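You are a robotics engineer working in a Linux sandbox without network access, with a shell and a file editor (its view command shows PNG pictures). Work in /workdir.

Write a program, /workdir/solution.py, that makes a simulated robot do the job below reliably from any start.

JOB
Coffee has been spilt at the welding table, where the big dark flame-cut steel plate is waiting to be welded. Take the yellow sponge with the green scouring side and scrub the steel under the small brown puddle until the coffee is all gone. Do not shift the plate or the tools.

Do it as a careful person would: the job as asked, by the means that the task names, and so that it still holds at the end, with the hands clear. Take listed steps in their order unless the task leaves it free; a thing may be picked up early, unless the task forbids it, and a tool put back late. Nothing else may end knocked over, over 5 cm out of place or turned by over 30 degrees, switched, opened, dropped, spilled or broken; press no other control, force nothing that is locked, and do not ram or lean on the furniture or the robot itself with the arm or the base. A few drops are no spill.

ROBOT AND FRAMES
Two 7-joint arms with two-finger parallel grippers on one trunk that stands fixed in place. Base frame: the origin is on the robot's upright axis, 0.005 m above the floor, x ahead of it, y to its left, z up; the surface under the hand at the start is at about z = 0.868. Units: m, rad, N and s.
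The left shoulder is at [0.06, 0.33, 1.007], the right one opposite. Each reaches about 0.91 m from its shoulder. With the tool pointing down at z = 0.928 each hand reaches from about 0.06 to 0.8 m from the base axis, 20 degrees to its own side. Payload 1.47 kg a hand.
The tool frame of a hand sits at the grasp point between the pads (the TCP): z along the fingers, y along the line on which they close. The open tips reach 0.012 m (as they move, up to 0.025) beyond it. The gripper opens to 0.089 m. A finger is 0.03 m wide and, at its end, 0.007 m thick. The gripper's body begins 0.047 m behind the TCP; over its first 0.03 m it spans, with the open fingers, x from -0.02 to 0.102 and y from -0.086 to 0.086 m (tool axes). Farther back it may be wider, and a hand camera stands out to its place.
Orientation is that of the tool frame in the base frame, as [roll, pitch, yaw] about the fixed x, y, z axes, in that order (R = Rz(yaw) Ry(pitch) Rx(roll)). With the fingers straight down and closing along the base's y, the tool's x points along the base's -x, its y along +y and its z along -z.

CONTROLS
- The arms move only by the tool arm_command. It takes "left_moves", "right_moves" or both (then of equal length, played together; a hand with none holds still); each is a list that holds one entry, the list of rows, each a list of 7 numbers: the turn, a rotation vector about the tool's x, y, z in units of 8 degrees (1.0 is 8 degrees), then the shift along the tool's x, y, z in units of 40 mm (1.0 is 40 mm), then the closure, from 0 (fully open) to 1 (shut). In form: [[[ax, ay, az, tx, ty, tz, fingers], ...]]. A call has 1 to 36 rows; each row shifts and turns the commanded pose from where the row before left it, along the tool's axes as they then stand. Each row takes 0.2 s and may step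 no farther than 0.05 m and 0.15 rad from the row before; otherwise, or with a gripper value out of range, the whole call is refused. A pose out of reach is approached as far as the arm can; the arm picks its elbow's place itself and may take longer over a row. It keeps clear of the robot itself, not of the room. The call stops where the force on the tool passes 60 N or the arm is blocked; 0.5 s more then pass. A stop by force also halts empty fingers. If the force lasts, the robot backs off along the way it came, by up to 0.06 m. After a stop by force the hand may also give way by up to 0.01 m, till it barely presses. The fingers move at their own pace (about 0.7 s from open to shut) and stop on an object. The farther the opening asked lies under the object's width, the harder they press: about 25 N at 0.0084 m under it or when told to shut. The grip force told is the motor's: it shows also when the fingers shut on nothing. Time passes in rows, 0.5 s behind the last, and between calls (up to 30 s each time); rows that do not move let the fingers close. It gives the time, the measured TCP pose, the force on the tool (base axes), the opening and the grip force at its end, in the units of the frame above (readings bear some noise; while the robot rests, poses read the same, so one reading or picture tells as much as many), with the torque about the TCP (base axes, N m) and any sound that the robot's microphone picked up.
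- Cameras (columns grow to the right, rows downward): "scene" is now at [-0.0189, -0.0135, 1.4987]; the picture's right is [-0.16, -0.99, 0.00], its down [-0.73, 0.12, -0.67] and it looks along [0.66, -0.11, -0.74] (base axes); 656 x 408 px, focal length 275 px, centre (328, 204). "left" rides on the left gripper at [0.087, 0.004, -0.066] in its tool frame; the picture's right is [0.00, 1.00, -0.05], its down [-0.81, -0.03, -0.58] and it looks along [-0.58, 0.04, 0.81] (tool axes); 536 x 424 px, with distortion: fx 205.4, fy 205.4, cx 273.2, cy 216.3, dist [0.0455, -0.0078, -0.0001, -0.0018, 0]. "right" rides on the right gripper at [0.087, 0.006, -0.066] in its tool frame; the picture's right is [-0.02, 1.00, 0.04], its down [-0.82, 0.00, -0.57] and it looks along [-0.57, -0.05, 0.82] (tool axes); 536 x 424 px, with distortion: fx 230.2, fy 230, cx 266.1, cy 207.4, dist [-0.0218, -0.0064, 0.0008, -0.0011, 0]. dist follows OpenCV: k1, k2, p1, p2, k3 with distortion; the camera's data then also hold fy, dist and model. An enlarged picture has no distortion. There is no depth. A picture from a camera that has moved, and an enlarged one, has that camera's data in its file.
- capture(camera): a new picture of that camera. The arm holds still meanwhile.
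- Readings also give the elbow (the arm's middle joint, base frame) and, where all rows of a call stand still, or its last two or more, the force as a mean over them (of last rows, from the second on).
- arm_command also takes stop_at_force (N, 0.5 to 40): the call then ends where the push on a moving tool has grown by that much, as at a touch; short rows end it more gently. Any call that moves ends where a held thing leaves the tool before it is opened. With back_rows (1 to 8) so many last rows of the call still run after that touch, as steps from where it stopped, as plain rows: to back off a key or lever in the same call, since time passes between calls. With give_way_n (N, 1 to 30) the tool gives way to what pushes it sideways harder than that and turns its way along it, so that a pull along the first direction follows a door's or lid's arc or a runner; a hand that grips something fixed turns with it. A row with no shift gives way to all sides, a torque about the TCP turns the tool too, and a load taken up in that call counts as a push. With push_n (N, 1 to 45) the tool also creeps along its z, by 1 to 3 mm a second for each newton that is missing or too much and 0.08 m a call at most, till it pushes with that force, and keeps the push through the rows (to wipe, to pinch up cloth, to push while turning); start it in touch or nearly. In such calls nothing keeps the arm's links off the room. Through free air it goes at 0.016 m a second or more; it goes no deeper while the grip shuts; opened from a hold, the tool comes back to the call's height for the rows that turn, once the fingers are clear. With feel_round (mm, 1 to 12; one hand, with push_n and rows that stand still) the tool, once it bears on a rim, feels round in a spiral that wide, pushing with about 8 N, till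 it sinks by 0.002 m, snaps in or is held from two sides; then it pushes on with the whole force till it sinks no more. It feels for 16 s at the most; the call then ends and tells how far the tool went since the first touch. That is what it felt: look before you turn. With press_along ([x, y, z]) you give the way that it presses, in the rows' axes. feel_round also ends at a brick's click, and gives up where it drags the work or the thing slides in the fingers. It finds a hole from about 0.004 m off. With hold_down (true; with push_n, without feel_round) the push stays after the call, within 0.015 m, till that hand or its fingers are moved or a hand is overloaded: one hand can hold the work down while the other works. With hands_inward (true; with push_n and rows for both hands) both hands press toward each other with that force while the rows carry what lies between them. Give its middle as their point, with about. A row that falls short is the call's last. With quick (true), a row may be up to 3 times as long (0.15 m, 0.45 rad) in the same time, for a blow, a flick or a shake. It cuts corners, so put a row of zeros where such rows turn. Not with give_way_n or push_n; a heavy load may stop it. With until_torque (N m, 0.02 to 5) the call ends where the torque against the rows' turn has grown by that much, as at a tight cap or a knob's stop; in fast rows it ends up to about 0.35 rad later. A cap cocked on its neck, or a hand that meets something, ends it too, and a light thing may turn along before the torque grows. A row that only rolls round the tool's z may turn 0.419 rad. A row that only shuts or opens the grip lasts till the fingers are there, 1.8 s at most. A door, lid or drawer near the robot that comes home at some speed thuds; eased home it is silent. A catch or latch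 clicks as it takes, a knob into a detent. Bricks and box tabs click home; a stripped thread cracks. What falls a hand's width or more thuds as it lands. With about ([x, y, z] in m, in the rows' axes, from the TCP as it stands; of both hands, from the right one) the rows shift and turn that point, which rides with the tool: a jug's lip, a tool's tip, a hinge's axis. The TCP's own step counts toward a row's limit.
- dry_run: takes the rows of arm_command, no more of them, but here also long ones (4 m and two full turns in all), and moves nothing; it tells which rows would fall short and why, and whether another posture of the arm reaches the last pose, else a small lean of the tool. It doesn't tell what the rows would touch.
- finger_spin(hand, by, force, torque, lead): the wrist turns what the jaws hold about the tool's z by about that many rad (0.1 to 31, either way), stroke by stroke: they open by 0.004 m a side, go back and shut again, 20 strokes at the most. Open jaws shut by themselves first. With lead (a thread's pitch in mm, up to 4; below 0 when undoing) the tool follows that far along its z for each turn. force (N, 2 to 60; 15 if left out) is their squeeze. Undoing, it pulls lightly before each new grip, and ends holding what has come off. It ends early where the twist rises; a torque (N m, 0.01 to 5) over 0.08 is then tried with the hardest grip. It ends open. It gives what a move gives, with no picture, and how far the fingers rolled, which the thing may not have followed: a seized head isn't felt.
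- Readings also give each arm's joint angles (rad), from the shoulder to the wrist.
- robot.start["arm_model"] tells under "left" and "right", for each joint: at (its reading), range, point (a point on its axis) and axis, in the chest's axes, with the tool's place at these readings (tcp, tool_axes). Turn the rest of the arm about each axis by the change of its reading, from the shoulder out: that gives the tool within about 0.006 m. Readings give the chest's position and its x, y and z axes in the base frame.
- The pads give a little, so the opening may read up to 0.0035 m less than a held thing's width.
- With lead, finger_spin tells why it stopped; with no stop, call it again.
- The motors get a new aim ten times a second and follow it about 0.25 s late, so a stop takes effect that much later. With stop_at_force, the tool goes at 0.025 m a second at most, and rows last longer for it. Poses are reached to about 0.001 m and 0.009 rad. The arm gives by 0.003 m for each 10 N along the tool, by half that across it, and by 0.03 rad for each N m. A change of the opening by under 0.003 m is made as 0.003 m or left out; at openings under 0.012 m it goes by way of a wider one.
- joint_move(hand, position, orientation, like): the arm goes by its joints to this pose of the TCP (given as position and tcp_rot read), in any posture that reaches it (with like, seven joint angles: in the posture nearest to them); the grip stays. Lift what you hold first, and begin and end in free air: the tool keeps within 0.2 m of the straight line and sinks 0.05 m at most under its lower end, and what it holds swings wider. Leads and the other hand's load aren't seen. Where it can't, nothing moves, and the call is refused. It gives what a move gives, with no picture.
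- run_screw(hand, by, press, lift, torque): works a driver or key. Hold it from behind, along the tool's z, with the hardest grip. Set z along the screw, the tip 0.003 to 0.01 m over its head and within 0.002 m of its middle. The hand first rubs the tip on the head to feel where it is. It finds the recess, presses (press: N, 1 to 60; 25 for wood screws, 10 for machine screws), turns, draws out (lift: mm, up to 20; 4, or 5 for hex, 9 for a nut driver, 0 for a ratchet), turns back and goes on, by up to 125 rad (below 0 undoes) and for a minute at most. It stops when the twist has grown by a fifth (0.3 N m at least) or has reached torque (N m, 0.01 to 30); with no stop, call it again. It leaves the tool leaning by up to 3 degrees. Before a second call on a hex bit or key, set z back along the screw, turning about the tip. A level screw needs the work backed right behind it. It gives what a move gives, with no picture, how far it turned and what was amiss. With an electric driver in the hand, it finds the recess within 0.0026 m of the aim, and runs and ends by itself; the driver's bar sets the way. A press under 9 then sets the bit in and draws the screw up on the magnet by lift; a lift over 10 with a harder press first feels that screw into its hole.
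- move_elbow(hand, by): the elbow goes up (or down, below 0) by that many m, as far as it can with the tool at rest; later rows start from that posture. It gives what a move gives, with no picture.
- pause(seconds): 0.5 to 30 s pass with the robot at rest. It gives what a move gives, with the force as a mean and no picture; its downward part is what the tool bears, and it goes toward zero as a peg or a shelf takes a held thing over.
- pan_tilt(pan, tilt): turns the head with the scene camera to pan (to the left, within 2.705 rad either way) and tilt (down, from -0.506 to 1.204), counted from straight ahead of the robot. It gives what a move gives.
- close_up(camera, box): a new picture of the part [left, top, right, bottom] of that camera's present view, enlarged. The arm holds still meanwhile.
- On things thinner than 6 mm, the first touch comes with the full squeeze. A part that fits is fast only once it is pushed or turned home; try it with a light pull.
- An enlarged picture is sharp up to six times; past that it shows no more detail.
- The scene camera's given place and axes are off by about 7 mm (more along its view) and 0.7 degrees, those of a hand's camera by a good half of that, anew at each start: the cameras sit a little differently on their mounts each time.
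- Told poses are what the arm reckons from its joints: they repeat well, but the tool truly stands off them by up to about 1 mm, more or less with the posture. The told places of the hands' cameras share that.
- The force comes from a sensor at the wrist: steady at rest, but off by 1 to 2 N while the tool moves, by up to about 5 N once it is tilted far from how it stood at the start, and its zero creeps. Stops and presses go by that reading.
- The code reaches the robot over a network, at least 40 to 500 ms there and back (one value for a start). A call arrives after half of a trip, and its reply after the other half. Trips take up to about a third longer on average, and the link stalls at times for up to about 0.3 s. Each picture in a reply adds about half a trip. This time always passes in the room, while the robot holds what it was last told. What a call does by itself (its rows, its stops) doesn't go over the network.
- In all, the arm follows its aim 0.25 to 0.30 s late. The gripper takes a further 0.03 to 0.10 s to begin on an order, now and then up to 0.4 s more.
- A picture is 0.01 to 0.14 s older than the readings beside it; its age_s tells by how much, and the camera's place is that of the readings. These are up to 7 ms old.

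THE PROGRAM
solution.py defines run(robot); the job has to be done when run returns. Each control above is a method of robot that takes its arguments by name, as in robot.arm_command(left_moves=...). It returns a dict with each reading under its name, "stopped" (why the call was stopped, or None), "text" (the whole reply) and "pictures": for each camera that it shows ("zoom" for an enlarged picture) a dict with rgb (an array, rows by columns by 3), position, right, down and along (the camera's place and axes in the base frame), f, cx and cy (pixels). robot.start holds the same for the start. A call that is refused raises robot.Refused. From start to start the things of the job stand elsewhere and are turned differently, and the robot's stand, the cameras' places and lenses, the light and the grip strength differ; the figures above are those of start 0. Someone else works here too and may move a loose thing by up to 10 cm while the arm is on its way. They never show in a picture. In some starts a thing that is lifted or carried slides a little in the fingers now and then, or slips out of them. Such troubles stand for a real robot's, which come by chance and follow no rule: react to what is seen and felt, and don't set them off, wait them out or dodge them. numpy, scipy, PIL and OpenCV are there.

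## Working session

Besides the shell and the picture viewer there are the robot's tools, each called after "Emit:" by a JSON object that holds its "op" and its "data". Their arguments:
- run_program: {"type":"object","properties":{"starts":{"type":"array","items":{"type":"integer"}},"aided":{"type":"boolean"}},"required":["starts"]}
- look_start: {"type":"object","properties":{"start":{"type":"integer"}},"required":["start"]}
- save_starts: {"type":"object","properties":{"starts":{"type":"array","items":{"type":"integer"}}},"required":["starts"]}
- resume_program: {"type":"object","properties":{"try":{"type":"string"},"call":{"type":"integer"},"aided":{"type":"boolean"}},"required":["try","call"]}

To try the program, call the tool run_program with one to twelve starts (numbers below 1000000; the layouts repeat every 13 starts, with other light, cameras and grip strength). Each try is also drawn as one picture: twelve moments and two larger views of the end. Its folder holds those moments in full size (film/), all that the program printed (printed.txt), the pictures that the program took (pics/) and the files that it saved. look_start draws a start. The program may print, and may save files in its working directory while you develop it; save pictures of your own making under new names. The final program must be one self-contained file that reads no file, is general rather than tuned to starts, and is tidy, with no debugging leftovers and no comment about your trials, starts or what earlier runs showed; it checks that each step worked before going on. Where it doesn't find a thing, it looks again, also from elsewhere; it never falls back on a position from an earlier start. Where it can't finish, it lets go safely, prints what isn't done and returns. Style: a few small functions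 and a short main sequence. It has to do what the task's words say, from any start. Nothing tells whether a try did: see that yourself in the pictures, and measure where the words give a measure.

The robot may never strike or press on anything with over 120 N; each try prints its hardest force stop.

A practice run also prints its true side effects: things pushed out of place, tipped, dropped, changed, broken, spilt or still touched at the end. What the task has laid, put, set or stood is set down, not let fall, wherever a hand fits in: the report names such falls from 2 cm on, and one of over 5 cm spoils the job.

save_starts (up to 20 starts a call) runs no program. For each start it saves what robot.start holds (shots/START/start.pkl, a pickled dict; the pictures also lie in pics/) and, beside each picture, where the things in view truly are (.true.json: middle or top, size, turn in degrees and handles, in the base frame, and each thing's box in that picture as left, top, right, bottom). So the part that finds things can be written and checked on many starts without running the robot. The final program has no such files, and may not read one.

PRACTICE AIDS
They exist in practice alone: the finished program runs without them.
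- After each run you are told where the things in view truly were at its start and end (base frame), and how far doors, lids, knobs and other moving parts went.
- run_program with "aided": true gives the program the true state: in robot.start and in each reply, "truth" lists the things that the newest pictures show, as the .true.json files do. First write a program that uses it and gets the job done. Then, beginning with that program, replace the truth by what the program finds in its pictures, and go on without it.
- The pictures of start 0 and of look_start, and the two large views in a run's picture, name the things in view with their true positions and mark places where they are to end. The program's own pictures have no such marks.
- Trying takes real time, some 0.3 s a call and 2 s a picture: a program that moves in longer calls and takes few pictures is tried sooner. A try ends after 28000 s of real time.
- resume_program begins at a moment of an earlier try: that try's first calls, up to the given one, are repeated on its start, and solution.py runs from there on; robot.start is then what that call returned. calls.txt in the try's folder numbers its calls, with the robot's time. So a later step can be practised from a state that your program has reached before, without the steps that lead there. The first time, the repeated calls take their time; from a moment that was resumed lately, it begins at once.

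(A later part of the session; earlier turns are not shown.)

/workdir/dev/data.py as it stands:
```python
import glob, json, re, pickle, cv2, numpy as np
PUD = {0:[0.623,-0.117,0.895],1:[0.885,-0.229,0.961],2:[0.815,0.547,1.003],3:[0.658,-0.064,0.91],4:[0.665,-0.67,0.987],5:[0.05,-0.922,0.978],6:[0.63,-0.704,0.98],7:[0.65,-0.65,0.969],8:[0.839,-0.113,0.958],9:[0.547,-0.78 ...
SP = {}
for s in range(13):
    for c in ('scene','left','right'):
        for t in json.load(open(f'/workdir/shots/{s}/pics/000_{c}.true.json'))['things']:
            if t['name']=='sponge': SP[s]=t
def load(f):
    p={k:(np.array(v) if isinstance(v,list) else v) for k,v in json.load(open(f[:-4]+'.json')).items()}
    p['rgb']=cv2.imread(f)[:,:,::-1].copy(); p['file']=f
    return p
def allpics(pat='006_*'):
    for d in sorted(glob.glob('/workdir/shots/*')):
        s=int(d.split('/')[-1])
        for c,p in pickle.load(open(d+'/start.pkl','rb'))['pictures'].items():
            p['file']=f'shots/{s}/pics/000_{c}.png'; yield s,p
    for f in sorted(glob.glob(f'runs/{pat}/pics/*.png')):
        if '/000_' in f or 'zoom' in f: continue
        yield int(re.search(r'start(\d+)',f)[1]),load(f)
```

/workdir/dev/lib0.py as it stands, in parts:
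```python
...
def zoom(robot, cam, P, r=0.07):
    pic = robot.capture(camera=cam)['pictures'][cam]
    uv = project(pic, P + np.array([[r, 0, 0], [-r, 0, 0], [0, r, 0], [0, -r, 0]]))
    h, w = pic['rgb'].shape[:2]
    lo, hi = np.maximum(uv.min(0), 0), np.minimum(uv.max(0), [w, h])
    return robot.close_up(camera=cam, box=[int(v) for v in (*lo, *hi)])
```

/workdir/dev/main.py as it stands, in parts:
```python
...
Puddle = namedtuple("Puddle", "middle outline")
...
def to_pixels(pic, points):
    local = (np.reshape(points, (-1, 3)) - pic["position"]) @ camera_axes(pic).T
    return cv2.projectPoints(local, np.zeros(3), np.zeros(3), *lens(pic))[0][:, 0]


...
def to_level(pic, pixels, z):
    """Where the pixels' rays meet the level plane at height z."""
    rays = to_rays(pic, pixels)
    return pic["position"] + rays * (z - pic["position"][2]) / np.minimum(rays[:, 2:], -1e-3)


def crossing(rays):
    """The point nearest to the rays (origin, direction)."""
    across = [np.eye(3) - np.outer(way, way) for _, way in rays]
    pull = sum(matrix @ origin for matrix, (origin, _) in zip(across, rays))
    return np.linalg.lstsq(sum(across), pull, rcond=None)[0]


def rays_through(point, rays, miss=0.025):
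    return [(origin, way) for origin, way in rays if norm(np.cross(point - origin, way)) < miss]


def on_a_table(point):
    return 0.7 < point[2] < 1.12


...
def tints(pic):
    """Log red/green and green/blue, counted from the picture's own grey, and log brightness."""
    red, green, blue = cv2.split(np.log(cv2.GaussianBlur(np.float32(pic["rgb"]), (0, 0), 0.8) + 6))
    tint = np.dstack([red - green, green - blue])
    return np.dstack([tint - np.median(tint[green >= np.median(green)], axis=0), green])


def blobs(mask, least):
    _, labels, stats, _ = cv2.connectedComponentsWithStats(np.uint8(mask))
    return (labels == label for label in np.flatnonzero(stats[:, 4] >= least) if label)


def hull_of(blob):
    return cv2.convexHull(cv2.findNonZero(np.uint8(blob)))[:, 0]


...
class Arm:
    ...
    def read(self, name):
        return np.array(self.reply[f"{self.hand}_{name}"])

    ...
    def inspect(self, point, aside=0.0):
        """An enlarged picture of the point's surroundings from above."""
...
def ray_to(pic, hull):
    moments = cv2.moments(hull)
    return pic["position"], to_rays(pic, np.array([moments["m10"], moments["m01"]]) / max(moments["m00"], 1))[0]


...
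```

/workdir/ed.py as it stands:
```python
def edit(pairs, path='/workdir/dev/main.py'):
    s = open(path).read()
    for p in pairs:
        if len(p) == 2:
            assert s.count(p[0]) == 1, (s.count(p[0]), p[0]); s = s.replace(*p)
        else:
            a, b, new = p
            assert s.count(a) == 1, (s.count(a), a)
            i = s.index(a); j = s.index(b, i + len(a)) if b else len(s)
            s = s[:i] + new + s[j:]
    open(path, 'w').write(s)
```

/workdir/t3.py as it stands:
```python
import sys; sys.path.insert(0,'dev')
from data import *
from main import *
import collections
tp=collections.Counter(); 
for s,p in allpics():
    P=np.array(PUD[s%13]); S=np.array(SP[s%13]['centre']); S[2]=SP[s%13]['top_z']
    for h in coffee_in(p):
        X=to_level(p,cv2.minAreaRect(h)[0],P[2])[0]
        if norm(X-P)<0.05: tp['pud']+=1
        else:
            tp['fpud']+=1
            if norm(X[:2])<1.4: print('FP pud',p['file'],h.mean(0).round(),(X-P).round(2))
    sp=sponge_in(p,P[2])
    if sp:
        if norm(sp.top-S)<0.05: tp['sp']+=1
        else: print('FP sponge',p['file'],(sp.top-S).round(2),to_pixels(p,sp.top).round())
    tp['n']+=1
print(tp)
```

```bash
cd /workdir && python3 - <<'E'
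from ed import edit
edit([
('def coffee_in(pic):','def sponge_in', '''def coffee_in(pic):
    """Pixel outlines of even, dark brown patches on grey. Rust and copper are mottled and redder."""
    tint, found = tints(pic), []
    red, yellow, _ = cv2.split(tint)
    for blob in blobs((red + yellow > 0.45) & (red > 0.08) & (yellow > 0.2), 10):
        away = cv2.distanceTransform(np.uint8(~blob), cv2.DIST_L2, 3)
        ring = tint[(away > 2) & (away < 4 + 0.3 * np.sqrt(blob.sum()))]
        redder, yellower, brighter = np.median(tint[blob], axis=0) - np.median(ring, axis=0)
        grey = np.percentile(norm(ring[:, :2], axis=1), 70) < 0.2
        even = np.ptp(np.percentile(tint[blob, 2], [25, 75])) < 0.43
        if grey and even and brighter < -0.55 and redder > 0.14 and yellower > 0.72 * redder:
            found.append(hull_of(blob))
    return found


'''),
('def measure_puddle(arm, spot):','def find_puddle','''def measure_puddle(arm, spot):
    """The puddle at the spot, placed by two views from different sides, or None if it is no puddle."""
    views = []
    for aside in (0.11, -0.11, 0.0):
        pic = arm.inspect(spot, aside * arm.side)
        hulls = sorted(coffee_in(pic), key=cv2.contourArea, reverse=True)
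        views += [(pic, hulls)] if hulls else []
        if len(views) == 2:
            break
    else:
        return None
    rays = [ray_to(pic, hulls[0]) for pic, hulls in views]
    middle = crossing(rays)
    width = min(cv2.minAreaRect(np.float32(to_level(pic, hulls[0], middle[2])[:, :2]))[1])
    if len(rays_through(middle, rays, 0.006)) < 2 or not 0.02 < width < 0.15 or not on_a_table(middle):
        return None
    outline = np.vstack([to_level(pic, np.vstack(hulls), middle[2]) for pic, hulls in views])
    return Puddle(middle, outline[norm(outline - middle, axis=1) < 1.5 * width])


'''),
])
E
sed -i "s/allpics()/allpics('00[69]_*')/" t3.py; python3 t3.py | grep -v 'FP sponge' | tail -30; cat dev/main.py dev/wrap.py > solution.py
```

```text
FP pud runs/006_start11/pics/008_scene.png [613. 345.] [-0.81  0.08  0.  ]
FP pud runs/006_start12/pics/015_scene.png [ 30. 338.] [-1.12  0.78  0.  ]
FP pud runs/006_start12/pics/029_right.png [384.   1.] [ 0.2  -0.02  0.  ]
FP pud runs/006_start2/pics/008_scene.png [439. 373.] [-0.65 -0.48  0.  ]
FP pud runs/006_start4/pics/023_scene.png [500. 154.] [-0.9  -0.23  0.  ]
FP pud runs/006_start4/pics/023_scene.png [455. 243.] [-0.82  0.13  0.  ]
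FP pud runs/006_start5/pics/007_scene.png [602. 362.] [-0.55  0.6   0.  ]
FP pud runs/006_start6/pics/012_left.png [ 29. 241.] [-0.2   1.62  0.  ]
FP pud runs/006_start7/pics/008_scene.png [636. 380.] [-0.76  0.12  0.  ]
FP pud runs/006_start7/pics/023_scene.png [480. 136.] [-0.93 -0.33  0.  ]
FP pud runs/006_start8/pics/008_scene.png [327. 107.] [ 0.24 -0.08  0.  ]
FP pud runs/006_start9/pics/015_scene.png [652. 230.] [-0.02  0.07  0.  ]
FP pud runs/009_start11/pics/001_left.png [274. 293.] [0.03 1.09 0.  ]
FP pud runs/009_start11/pics/003_scene.png [640. 341.] [-0.81  0.04  0.  ]
FP pud runs/009_start2/pics/059_left.png [194.   7.] [0.18 0.12 0.  ]
FP pud runs/009_start5/pics/003_scene.png [624. 388.] [-0.55  0.6   0.  ]
FP pud runs/009_start6/pics/008_scene.png [618. 312.] [-0.79  0.08  0.  ]
FP pud runs/009_start6/pics/011_scene.png [616. 313.] [-0.79  0.08  0.  ]
FP pud runs/009_start6/pics/015_scene.png [ 13. 324.] [-0.56  1.33  0.  ]
FP pud runs/009_start6/pics/017_left.png [ 12. 258.] [-0.18  1.51  0.  ]
FP pud runs/009_start6/pics/018_scene.png [ 14. 324.] [-0.56  1.33  0.  ]
FP pud runs/009_start6/pics/030_scene.png [109. 190.] [0.09 0.97 0.  ]
FP pud runs/009_start6/pics/048_left.png [ 22. 313.] [-0.2   1.38  0.  ]
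FP pud runs/009_start7/pics/032_left.png [524. 210.] [0.18 1.28 0.  ]
FP pud runs/009_start7/pics/094_left.png [522. 210.] [0.18 1.28 0.  ]
FP pud runs/009_start8/pics/003_scene.png [326. 169.] [ 0.24 -0.08  0.  ]
FP pud runs/009_start8/pics/082_right.png [534. 110.] [ 0.22 -0.04  0.  ]
FP pud runs/009_start9/pics/002_right.png [483. 422.] [0.58 1.11 0.  ]
FP pud runs/009_start9/pics/003_scene.png [128. 221.] [0.2  0.92 0.  ]
Counter({'n': 677, 'sp': 437, 'pud': 356, 'fpud': 115})
```

```bash
cd /workdir && sed -i 's/not 0.02 < width < 0.15/not 0.027 < width < 0.15/' dev/main.py && cat dev/main.py dev/wrap.py > solution.py
```

```text
(no output)
```

Emit:
{"op": "run_program", "data": {"starts": [13,14,15,16,17,18,6,20,21,22,23,25], "aided": true}}

```text
start 13: the program ran to its end; ended at 111 s after 62 calls; force stops 0; side effects: none; picture: runs/013_start13/film.png
truly, at the start (base frame, m): sponge middle [0.248, 0.078, 0.884]; pliers jaw middle [0.416, -0.221, 0.873], turned to -0.0 degrees (shut 0.0, open 28.0); long pliers middle [0.429, -0.219, 0.874], turned -66.0 degrees; flame-cut crank plate middle [0.61, -0.03, 0.882], turned -176.0 degrees; marker cap middle [0.339, 0.448, 0.876], turned -172.0 degrees; marker pen middle [0.386, 0.455, 0.876], turned -172.0 degrees; calculator middle [0.641, -0.368, 0.918], turned 159.0 degrees; draw bolt middle [0.347, -0.481, 0.88], turned 107.0 degrees; large washer middle [0.264, 0.477, 0.871], turned 144.0 degrees
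truly, at the end (base frame, m): sponge middle [0.244, 0.075, 0.884]; vice jaw middle [0.35, 0.786, 0.971], slid to 0.0291 (shut 0.0, open 0.078); vice screw handle middle [0.344, 0.885, 0.951], turned to 1350.0 degrees (shut 0.0, open 3600.0); tape measure middle [0.274, 0.568, 0.899], turned 166.0 degrees
truly, parts that move: pliers jaw turns from 0 (shut) to 28 (open) degrees: -0 at the start, -0 to -0 on the way, -0 at the end; vice jaw slides from 0 (shut) to 78 (open) mm: 29.1 at the start, 29.1 to 29.1 on the way, 29.1 at the end; vice screw handle turns from 0 (shut) to 3600 (open) degrees: 1350 at the start, 1350 to 1350 on the way, 1350 at the end
Done.

start 14: the program ran to its end; ended at 133 s after 86 calls; force stops 0; side effects: none; picture: runs/013_start14/film.png
truly, at the start (base frame, m): sponge middle [0.748, 0.253, 0.949]; large washer middle [0.559, 0.444, 0.935], turned -139.0 degrees; tape measure middle [0.629, 0.523, 0.965], turned 170.0 degrees; pliers jaw middle [0.655, -0.247, 0.937], turned to 0.0 degrees (shut 0.0, open 28.0); long pliers middle [0.668, -0.253, 0.938], turned -101.0 degrees; vice jaw middle [0.739, 0.765, 1.041], slid to 0.0309 (shut 0.0, open 0.082)
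truly, at the end (base frame, m): sponge middle [0.748, 0.253, 0.949]; draw bolt nut middle [0.45, -0.604, 0.945], turned -130.0 degrees; flux tin lid middle [0.578, -0.856, 1.023], turned 175.0 degrees
truly, parts that move: pliers jaw turns from 0 (shut) to 28 (open) degrees: 0 at the start, 0 to 0 on the way, 0 at the end; vice jaw slides from 0 (shut) to 82 (open) mm: 30.9 at the start, 30.9 to 30.9 on the way, 30.9 at the end
Trying again: there is no clear way to bring the sponge within reach
Trying again: there is no clear way to bring the sponge within reach
Trying again: there is no clear way to bring the sponge within reach
Trying again: there is no clear way to bring the sponge within reach
Trying again: there is no clear way to bring the sponge within reach
Trying again: there is no clear way to bring the sponge within reach
Trying again: there is no clear way to bring the sponge within reach
Trying again: there is no clear way to bring the sponge within reach
Not done: the coffee is not all gone

start 15: the program ran to its end; ended at 116 s after 63 calls; force stops 0; side effects: none; picture: runs/013_start15/film.png
truly, at the start (base frame, m): sponge middle [0.352, 0.669, 0.991]; pliers jaw middle [0.594, 0.359, 0.979], turned to 0.0 degrees (shut 0.0, open 28.0); long pliers middle [0.609, 0.361, 0.979], turned -68.0 degrees
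truly, at the end (base frame, m): sponge middle [0.35, 0.669, 0.991]; large washer middle [0.07, 0.816, 0.976], turned 90.0 degrees
truly, parts that move: pliers jaw turns from 0 (shut) to 28 (open) degrees: 0 at the start, 0 to 0 on the way, 0 at the end; welding gun trigger slides from 0 (shut) to 6 (open) mm: -0 at the start, -0 to -0 on the way, -0 at the end
Done.

start 16: the program ran to its end; ended at 129 s after 63 calls; force stops 0; side effects: none; picture: runs/013_start16/film.png
truly, at the start (base frame, m): sponge middle [0.445, 0.106, 0.899]; pliers jaw middle [0.414, -0.064, 0.888], turned to -0.0 degrees (shut 0.0, open 28.0); long pliers middle [0.425, -0.073, 0.889], turned -113.0 degrees; draw bolt middle [0.327, -0.382, 0.895], turned 104.0 degrees; draw bolt nut middle [0.242, -0.417, 0.895], turned 135.0 degrees; calculator middle [0.637, -0.316, 0.934], turned 150.0 degrees; shop rag middle [0.488, -0.447, 0.897], its own corners [[0.495, -0.471, 0.884], [0.414, -0.511, 0.885], [0.496, -0.434, 0.904], [0.542, -0.362, 0.934]], 44% lying open; flame-cut crank plate middle [0.659, 0.025, 0.897], turned 175.0 degrees; stock catalog middle [0.692, -0.351, 0.905], turned 171.0 degrees
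truly, at the end (base frame, m): sponge middle [0.444, 0.107, 0.899]; tape measure middle [0.378, 0.663, 0.914], turned -168.0 degrees; vice jaw middle [0.53, 0.876, 0.986], slid to 0.0293 (shut 0.0, open 0.078); pliers jaw middle [0.414, -0.064, 0.888], turned to -0.0 degrees (shut 0.0, open 28.0); long pliers middle [0.425, -0.073, 0.889], turned -113.0 degrees
truly, parts that move: pliers jaw turns from 0 (shut) to 28 (open) degrees: -0 at the start, -0 to -0 on the way, -0 at the end; vice jaw slides from 0 (shut) to 78 (open) mm: 29.3 at the start, 29.3 to 29.3 on the way, 29.3 at the end; welding gun trigger slides from 0 (shut) to 6 (open) mm: -0 at the start, -0 to -0 on the way, -0 at the end
Done.

start 17: the program ran to its end; ended at 98 s after 65 calls; force stops 0; side effects: none; picture: runs/013_start17/film.png
truly, at the start (base frame, m): sponge middle [0.64, -0.28, 0.974]; pliers jaw middle [0.428, -0.539, 0.962], turned to 0.0 degrees (shut 0.0, open 28.0); long pliers middle [0.435, -0.553, 0.963], turned -139.0 degrees; draw bolt middle [0.168, -0.72, 0.97], turned -65.0 degrees
truly, at the end (base frame, m): sponge middle [0.639, -0.278, 0.974]
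truly, parts that move: pliers jaw turns from 0 (shut) to 28 (open) degrees: 0 at the start, 0 to 0 on the way, 0 at the end
Done.

start 18: the program ran to its end; ended at 105 s after 62 calls; force stops 0; side effects: none; picture: runs/013_start18/film.png
truly, at the start (base frame, m): sponge middle [0.487, -0.818, 0.965]; pliers jaw middle [0.037, -0.68, 0.954], turned to 0.0 degrees (shut 0.0, open 28.0); long pliers middle [0.03, -0.693, 0.954], turned 165.0 degrees; flame-cut crank plate middle [0.144, -0.915, 0.963], turned 91.0 degrees
truly, at the end (base frame, m): sponge middle [0.487, -0.822, 0.965]
truly, parts that move: pliers jaw turns from 0 (shut) to 28 (open) degrees: 0 at the start, 0 to 0 on the way, 0 at the end; welding gun trigger slides from 0 (shut) to 6 (open) mm: -0 at the start, -0 to -0 on the way, -0 at the end
Done.

start 6: the program ran to its end; ended at 116 s after 64 calls; force stops 0; side effects: none; picture: runs/013_start6/film.png
truly, at the start (base frame, m): sponge middle [0.689, -0.157, 0.968]; pliers jaw middle [0.387, -0.614, 0.956], turned to -0.0 degrees (shut 0.0, open 28.0); long pliers middle [0.395, -0.627, 0.956], turned -135.0 degrees
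truly, at the end (base frame, m): sponge middle [0.685, -0.157, 0.968]; large washer middle [0.721, -0.005, 0.953], turned -54.0 degrees; marker cap middle [0.834, -0.039, 0.959], turned 165.0 degrees
truly, parts that move: pliers jaw turns from 0 (shut) to 28 (open) degrees: -0 at the start, -0 to -0 on the way, -0 at the end
Done.

start 20: the program ran to its end; ended at 148 s after 85 calls; force stops 0; side effects: none; picture: runs/013_start20/film.png
truly, at the start (base frame, m): sponge middle [0.813, -0.098, 0.957]; pliers jaw middle [0.418, -0.558, 0.945], turned to 0.0 degrees (shut 0.0, open 28.0); long pliers middle [0.429, -0.568, 0.946], turned -122.0 degrees; draw bolt middle [0.176, -0.739, 0.953], turned -34.0 degrees
truly, at the end (base frame, m): sponge middle [0.812, -0.095, 0.957]; large washer middle [0.779, 0.034, 0.943], turned 101.0 degrees; marker cap middle [0.84, 0.114, 0.949], turned 146.0 degrees; marker pen middle [0.883, 0.085, 0.949], turned 146.0 degrees
truly, parts that move: pliers jaw turns from 0 (shut) to 28 (open) degrees: 0 at the start, 0 to 0 on the way, 0 at the end; welding gun trigger slides from 0 (shut) to 6 (open) mm: -0 at the start, -0 to -0 on the way, -0 at the end
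Done.

start 21: the program ran to its end; ended at 105 s after 62 calls; force stops 0; side effects: none; picture: runs/013_start21/film.png
truly, at the start (base frame, m): sponge middle [0.517, 0.141, 0.946]; pliers jaw middle [0.562, -0.172, 0.935], turned to 0.0 degrees (shut 0.0, open 28.0); long pliers middle [0.572, -0.183, 0.935], turned -124.0 degrees
truly, at the end (base frame, m): sponge middle [0.518, 0.14, 0.946]
truly, parts that move: pliers jaw turns from 0 (shut) to 28 (open) degrees: 0 at the start, 0 to 0 on the way, 0 at the end; welding gun trigger slides from 0 (shut) to 6 (open) mm: -0 at the start, -0 to -0 on the way, -0 at the end
Done.

start 22: the program ran to its end; ended at 109 s after 65 calls; force stops 0; side effects: none; picture: runs/013_start22/film.png
truly, at the start (base frame, m): sponge middle [0.811, -0.326, 0.991]; pliers jaw middle [0.316, -0.656, 0.979], turned to 0.0 degrees (shut 0.0, open 28.0); long pliers middle [0.327, -0.666, 0.979], turned -120.0 degrees; flame-cut crank plate middle [0.614, -0.705, 0.989], turned 135.0 degrees
truly, at the end (base frame, m): sponge middle [0.813, -0.327, 0.991]; large washer middle [0.74, -0.142, 0.976], turned 92.0 degrees; marker pen middle [0.875, -0.165, 0.982], turned 107.0 degrees; marker cap middle [0.86, -0.115, 0.983], turned 107.0 degrees
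truly, parts that move: pliers jaw turns from 0 (shut) to 28 (open) degrees: 0 at the start, 0 to 0 on the way, 0 at the end
Done.

start 23: the program ran to its end; ended at 108 s after 62 calls; force stops 0; side effects: none; picture: runs/013_start23/film.png
truly, at the start (base frame, m): sponge middle [0.233, 0.057, 0.868]; long pliers middle [0.335, -0.264, 0.858], turned -103.0 degrees; pliers jaw middle [0.323, -0.258, 0.858], turned to -0.0 degrees (shut 0.0, open 28.0); calculator middle [0.557, -0.423, 0.901], turned 154.0 degrees; flame-cut crank plate middle [0.554, -0.093, 0.866], turned 179.0 degrees; large washer middle [0.275, 0.348, 0.855], turned -40.0 degrees; draw bolt middle [0.264, -0.509, 0.864], turned 21.0 degrees; stock catalog middle [0.613, -0.452, 0.874], turned 175.0 degrees; shop rag middle [0.422, -0.558, 0.866], its own corners [[0.443, -0.585, 0.853], [0.354, -0.63, 0.854], [0.429, -0.572, 0.867], [0.476, -0.47, 0.904]], 45% lying open; marker pen middle [0.387, 0.432, 0.86], turned 177.0 degrees; marker cap middle [0.341, 0.435, 0.86], turned 177.0 degrees; steel wire brush middle [0.743, 0.154, 0.87], turned -92.0 degrees; draw bolt nut middle [0.185, -0.549, 0.864], turned -152.0 degrees
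truly, at the end (base frame, m): sponge middle [0.233, 0.056, 0.868]; vice jaw middle [0.367, 0.716, 0.952], slid to 0.0282 (shut 0.0, open 0.075); vice screw handle middle [0.369, 0.812, 0.933], turned to 1350.0 degrees (shut 0.0, open 3600.0)
truly, parts that move: pliers jaw turns from 0 (shut) to 28 (open) degrees: -0 at the start, -0 to -0 on the way, -0 at the end; vice jaw slides from 0 (shut) to 75 (open) mm: 28.2 at the start, 28.2 to 28.2 on the way, 28.2 at the end; vice screw handle turns from 0 (shut) to 3600 (open) degrees: 1350 at the start, 1350 to 1350 on the way, 1350 at the end; welding gun trigger slides from 0 (shut) to 6 (open) mm: -0 at the start, -0 to -0 on the way, -0 at the end
Done.

start 25: the program ran to its end; ended at 102 s after 61 calls; force stops 0; side effects: none; picture: runs/013_start25/film.png
truly, at the start (base frame, m): sponge middle [0.344, -0.044, 0.844]; long pliers middle [0.393, -0.234, 0.834], turned -98.0 degrees; pliers jaw middle [0.38, -0.229, 0.833], turned to 0.0 degrees (shut 0.0, open 28.0); calculator middle [0.598, -0.403, 0.876], turned 157.0 degrees; draw bolt middle [0.315, -0.502, 0.84], turned 108.0 degrees; shop rag middle [0.47, -0.543, 0.842], its own corners [[0.493, -0.567, 0.829], [0.409, -0.598, 0.831], [0.473, -0.524, 0.853], [0.517, -0.464, 0.878]], 44% lying open; stock catalog middle [0.655, -0.429, 0.849], turned 178.0 degrees; draw bolt nut middle [0.239, -0.546, 0.84], turned 157.0 degrees; flame-cut crank plate middle [0.579, -0.079, 0.842], turned -178.0 degrees; marker pen middle [0.373, 0.371, 0.836], turned 177.0 degrees; marker cap middle [0.328, 0.374, 0.836], turned 177.0 degrees; large washer middle [0.228, 0.347, 0.831], turned 162.0 degrees
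truly, at the end (base frame, m): sponge middle [0.346, -0.042, 0.844]; vice jaw middle [0.355, 0.707, 0.926], slid to 0.0278 (shut 0.0, open 0.074); vice screw handle middle [0.352, 0.801, 0.907], turned to 1350.0 degrees (shut 0.0, open 3600.0)
truly, parts that move: pliers jaw turns from 0 (shut) to 28 (open) degrees: 0 at the start, 0 to 0 on the way, 0 at the end; vice jaw slides from 0 (shut) to 74 (open) mm: 27.8 at the start, 27.8 to 27.8 on the way, 27.8 at the end; vice screw handle turns from 0 (shut) to 3600 (open) degrees: 1350 at the start, 1350 to 1350 on the way, 1350 at the end; welding gun trigger slides from 0 (shut) to 6 (open) mm: -0 at the start, -0 to -0 on the way, -0 at the end
Done.
```

```bash
cd /workdir && cat > sumlog.py <<'E'
import sys,re,glob,numpy as np
for d in sorted(glob.glob(f'runs/{sys.argv[1]}_*'),key=lambda d:int(d.split('start')[1])):
    L=open(d+'/log.txt').read()
    ih=np.array([[float(x) for x in m.split()] for m in re.findall(r'inhand \[([^\]]*)\]',L)])
    sp=[m for m in re.findall(r"capture \w+ \{'centre': (\[[^\]]*\])",L)]
    u=[s for i,s in enumerate(sp) if i==0 or np.abs(np.subtract(eval(s),eval(sp[i-1]))).max()>0.008]
    w=[float(a) for a,b in re.findall(r' w=([\d.]+) g=([\d.]+)',L) if float(b)>2.5]; g=[float(b) for a,b in re.findall(r' w=([\d.]+) g=([\d.]+)',L) if float(b)>2.5]
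    print(d[5:], 'inhand ptp',np.ptp(ih,axis=0) if len(ih) else None,'g',(min(g),max(g)) if g else None,'plate',len(re.findall('PLATE',L)),' '.join(u), re.findall(r'< find_puddle = Puddle\((\[[^\]]*\])',L), re.findall(r'< coffee_left = (.*)',L))
E
python3 sumlog.py 013; ls runs/013_start14/pics | grep png | head -20 | tr '\n' ' '
```

```text
013_start6 inhand ptp [3. 3. 8.] g (6.4, 9.2) plate 1 [0.689, -0.157, 0.968] ['[ 0.633 -0.7    0.985]'] ['0']
013_start13 inhand ptp [3. 2. 8.] g (8.0, 10.3) plate 1 [0.248, 0.078, 0.884] ['[ 0.626 -0.116  0.887]'] ['0']
013_start14 inhand ptp None g None plate 1 [0.748, 0.253, 0.949] ['[ 0.897 -0.224  0.962]'] []
013_start15 inhand ptp [3. 3. 6.] g (6.3, 8.6) plate 1 [0.352, 0.669, 0.991] ['[0.814 0.56  1.014]'] ['0']
013_start16 inhand ptp [3. 3. 9.] g (7.1, 9.5) plate 1 [0.445, 0.106, 0.899] ['[ 0.66  -0.061  0.913]'] ['0']
013_start17 inhand ptp [3. 2. 7.] g (7.3, 10.3) plate 1 [0.64, -0.28, 0.974] ['[ 0.676 -0.671  0.973]'] ['0']
013_start18 inhand ptp [3. 2. 8.] g (7.3, 10.0) plate 1 [0.487, -0.818, 0.965] ['[ 0.051 -0.926  0.98 ]'] ['0']
013_start20 inhand ptp [4. 3. 7.] g (6.1, 8.3) plate 1 [0.813, -0.098, 0.957] [0.768, -0.079, 0.957] ['[ 0.662 -0.643  0.968]'] ['0']
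013_start21 inhand ptp [3. 3. 8.] g (6.2, 8.4) plate 1 [0.517, 0.141, 0.946] ['[ 0.837 -0.111  0.953]'] ['0']
013_start22 inhand ptp [3. 2. 6.] g (6.6, 9.3) plate 1 [0.811, -0.326, 0.991] ['[ 0.552 -0.786  1.001]'] ['0']
013_start23 inhand ptp [3. 2. 7.] g (7.2, 9.7) plate 1 [0.233, 0.057, 0.868] ['[ 0.563 -0.181  0.878]'] ['0']
013_start25 inhand ptp [2. 2. 8.] g (6.9, 8.8) plate 1 [0.344, -0.044, 0.844] ['[ 0.585 -0.16   0.854]'] ['0']
000_left.png 000_right.png 000_scene.png 001_left.png 002_right.png 003_scene.png 007_left.png 008_scene.png 010_right.png 015_right.png 017_zoom.png 019_right.png 020_zoom.png 021_left.png 022_right.png 030_left.png 031_zoom.png 034_left.png 038_left.png 040_left.png 
```

```bash
cd /workdir && grep -E '^[<>]' runs/013_start14/log.txt | head -9; cat > t7.py <<'E'
import sys; sys.path.insert(0,'dev')
from data import *
from main import *
p=load('runs/013_start14/pics/034_left.png')
edges = cv2.Canny(np.uint8(np.clip(60 * (tints(p)[..., 2] - 1.5), 0, 255)), 25, 45) > 0
im=p['rgb'][:,:,::-1].copy(); im2=im.copy(); im2[edges]=(0,0,255)
cv2.imwrite('m.png',cv2.resize(np.hstack([im,im2]),None,fx=1.6,fy=1.6))
E
python3 t7.py
```

```text
> find_puddle <<run_path>._Spy object  (left,right)
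> measure_puddle right [ 0.9164 -0.2231  0.9408]
< PLATE ([0.886, -0.132, 0.946], 175.0)
< measure_puddle = Puddle([ 0.897 -0.224  0.962] size [0.074 0.06  0.   ])
< find_puddle = Puddle([ 0.897 -0.224  0.962] size [0.074 0.06  0.   ])
> find_sponge <<run_path>._Spy object  (left,right) Puddle([ 0.897 -0.224  0.962] size [0.074 0.06  0.   ])
< find_sponge = Sponge([0.7433 0.2567 0.9623] yaw 22 0.099x0.068)
> plan_slide (left,right) Sponge([0.7433 0.2567 0.9623] yaw 22 0.099x0.068) Puddle([ 0.897 -0.224  0.962] size [0.074 0.06  0.   ])
> let_go left
```

View /workdir/m.png

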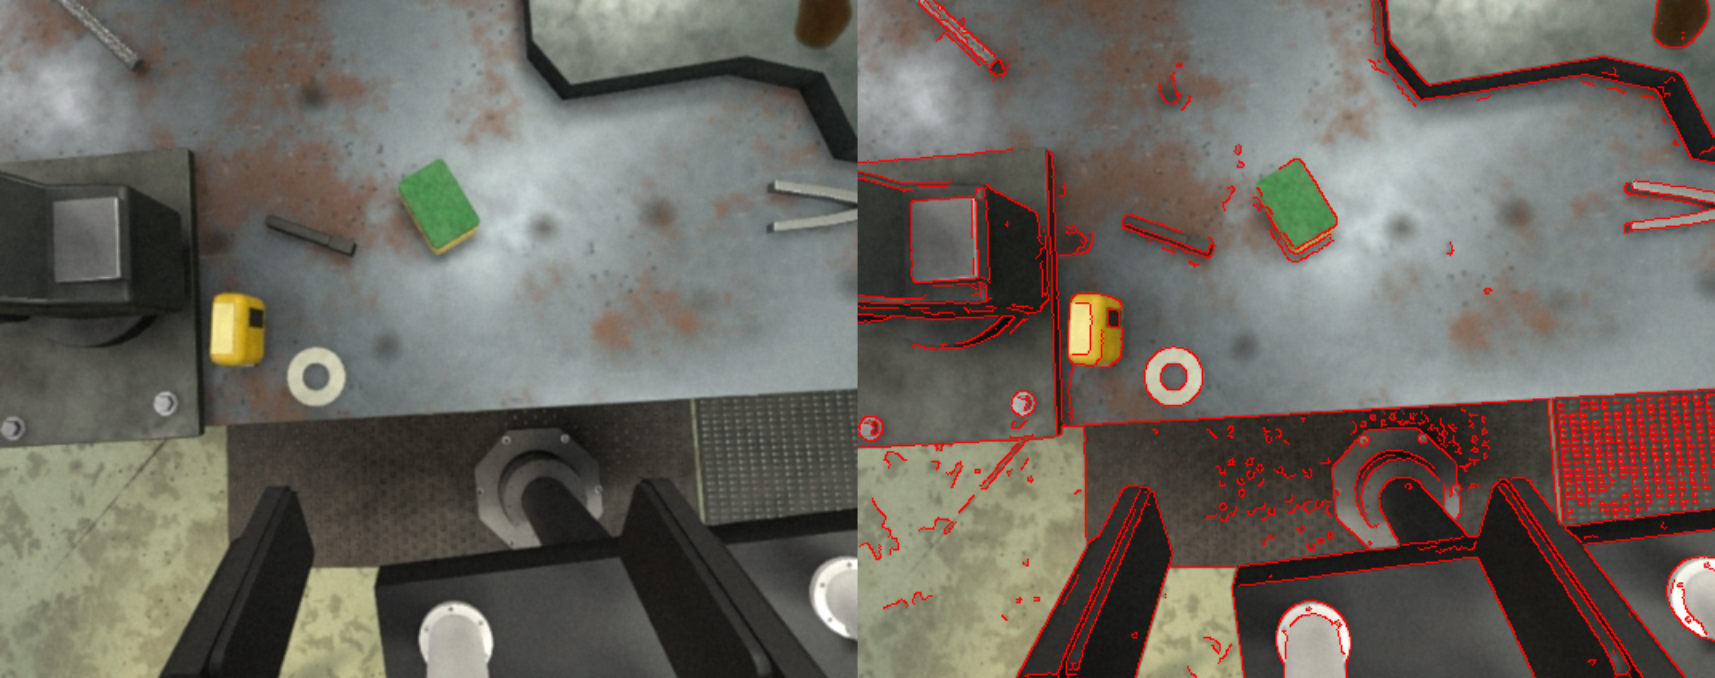

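```bash
cd /workdir && cat > ba.py <<'E'
# before/after crops of the puddle's place for every start of a run
import sys; sys.path.insert(0,'dev')
from data import *
from main import *
cols=[]
for d in sorted(glob.glob(f'runs/{sys.argv[1]}_*'),key=lambda d:int(d.split('start')[1])):
    s=int(d.split('start')[1]); P=np.array(PUD[s%13]); ims=[]
    for f in sorted(glob.glob(d+'/pics/*zoom.png')):
        p=load(f); px=to_pixels(p,P)[0]; H,W=p['rgb'].shape[:2]
        if not(0.2*W<px[0]<0.8*W and 0.15*H<px[1]<0.85*H): continue
        S=int(0.15*p['f']/norm(P-p['position']))
        im=cv2.resize(cv2.getRectSubPix(p['rgb'][:,:,::-1].copy(),(S,S),tuple(map(float,px))),(230,230))
        im=np.uint8(np.clip(im*(120/np.median(im)),0,255))
        cv2.putText(im,f'{s} {f[-12:-9]}',(3,14),0,0.5,(0,255,255),1); ims.append(im)
    if ims: cols.append(np.vstack([ims[0],ims[-1]]))
while len(cols)%6: cols.append(cols[0]*0)
cv2.imwrite('m.png',np.vstack([np.hstack(cols[i:i+6]) for i in range(0,len(cols),6)]))
E
python3 ba.py 013
```

```text
(no output)
```

View /workdir/m.png

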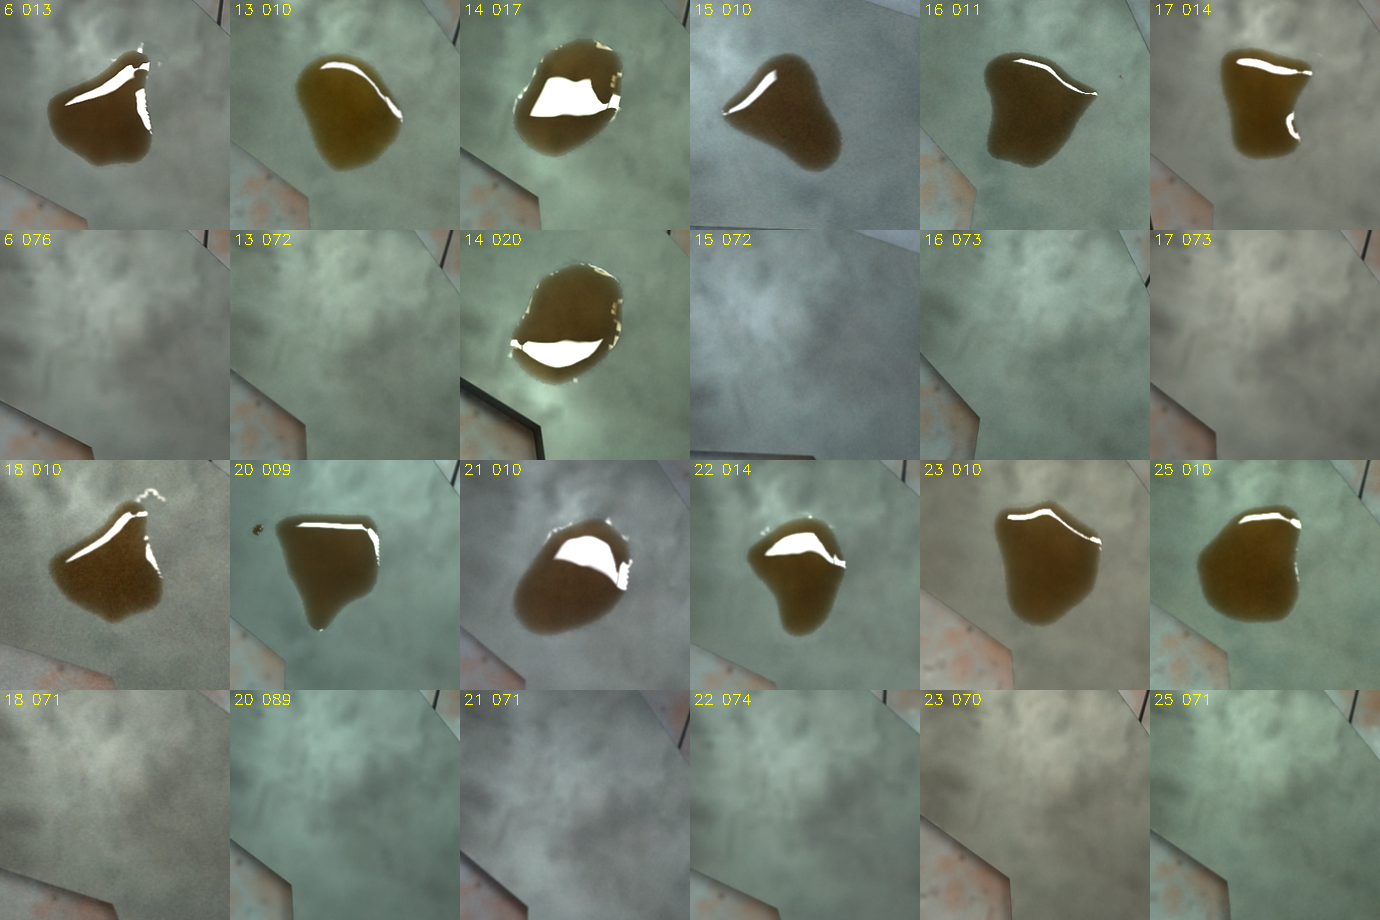

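```bash
cd /workdir && python3 - <<'E'
import json,collections,numpy as np,glob,re,cv2
D=collections.defaultdict(dict)
for f in glob.glob('shots/*/pics/*.true.json')+glob.glob('runs/*/pics/*.true.json'):
    s=int(re.search(r'(?:shots/|start)(\d+)',f)[1])
    for t in json.load(open(f))['things']:
        if t['name']=='sponge' and not '/000_' in f: continue
        D[s%13][t['name']]=t
PL={2:(.734,.624),4:(.729,-.587),5:(.144,-.915),6:(.683,-.623),7:(.716,-.569),8:(.832,-.019),9:(.614,-.705),11:(.721,-.599),1:(.886,-.132),0:(.61,-.03),3:(.659,.025),10:(.554,-.093),12:(.579,-.079)}
YW={2:-141,4:137,5:91,6:142,7:141,8:177,9:135,11:139,1:175,0:-176,3:175,10:179,12:-178}
im=np.full((900,1400,3),255,np.uint8)
names=sorted({n for v in D.values() for n in v}); rng=np.random.default_rng(1)
col={n:tuple(int(x) for x in rng.integers(0,200,3)) for n in names}
H=collections.defaultdict(list)
for L in range(13):
    a=np.radians(YW[L]-180); R=np.array([[np.cos(a),np.sin(a)],[-np.sin(a),np.cos(a)]])
    tz=2*D[L]['sponge']['centre'][2]-D[L]['sponge']['top_z']
    for n,t in list(D[L].items())+[('ROBOT',{'centre':[0,0,0]})]:
        if 'centre' not in t: continue
        p=R@(np.array(t['centre'][:2])-PL[L]); u,v=int(750-p[1]*650),int(260-p[0]*650)
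        if 'top_z' in t: H[n].append(round(t['top_z']-tz,3))
        if n in('pliers jaw','marker cap'): continue
        cv2.circle(im,(u,v),8 if n=='sponge' else 3,(0,160,0) if n=='sponge' else col.get(n,(0,0,0)),-1); cv2.putText(im,n.split()[-1][:5]+str(L),(u+4,v),0,0.35,col.get(n,(0,0,0)))
cv2.imwrite('m.png',im)
print({n:max(h) for n,h in H.items()})
E
```

```text
{'sponge': 0.034, 'shop rag': 0.053}
```

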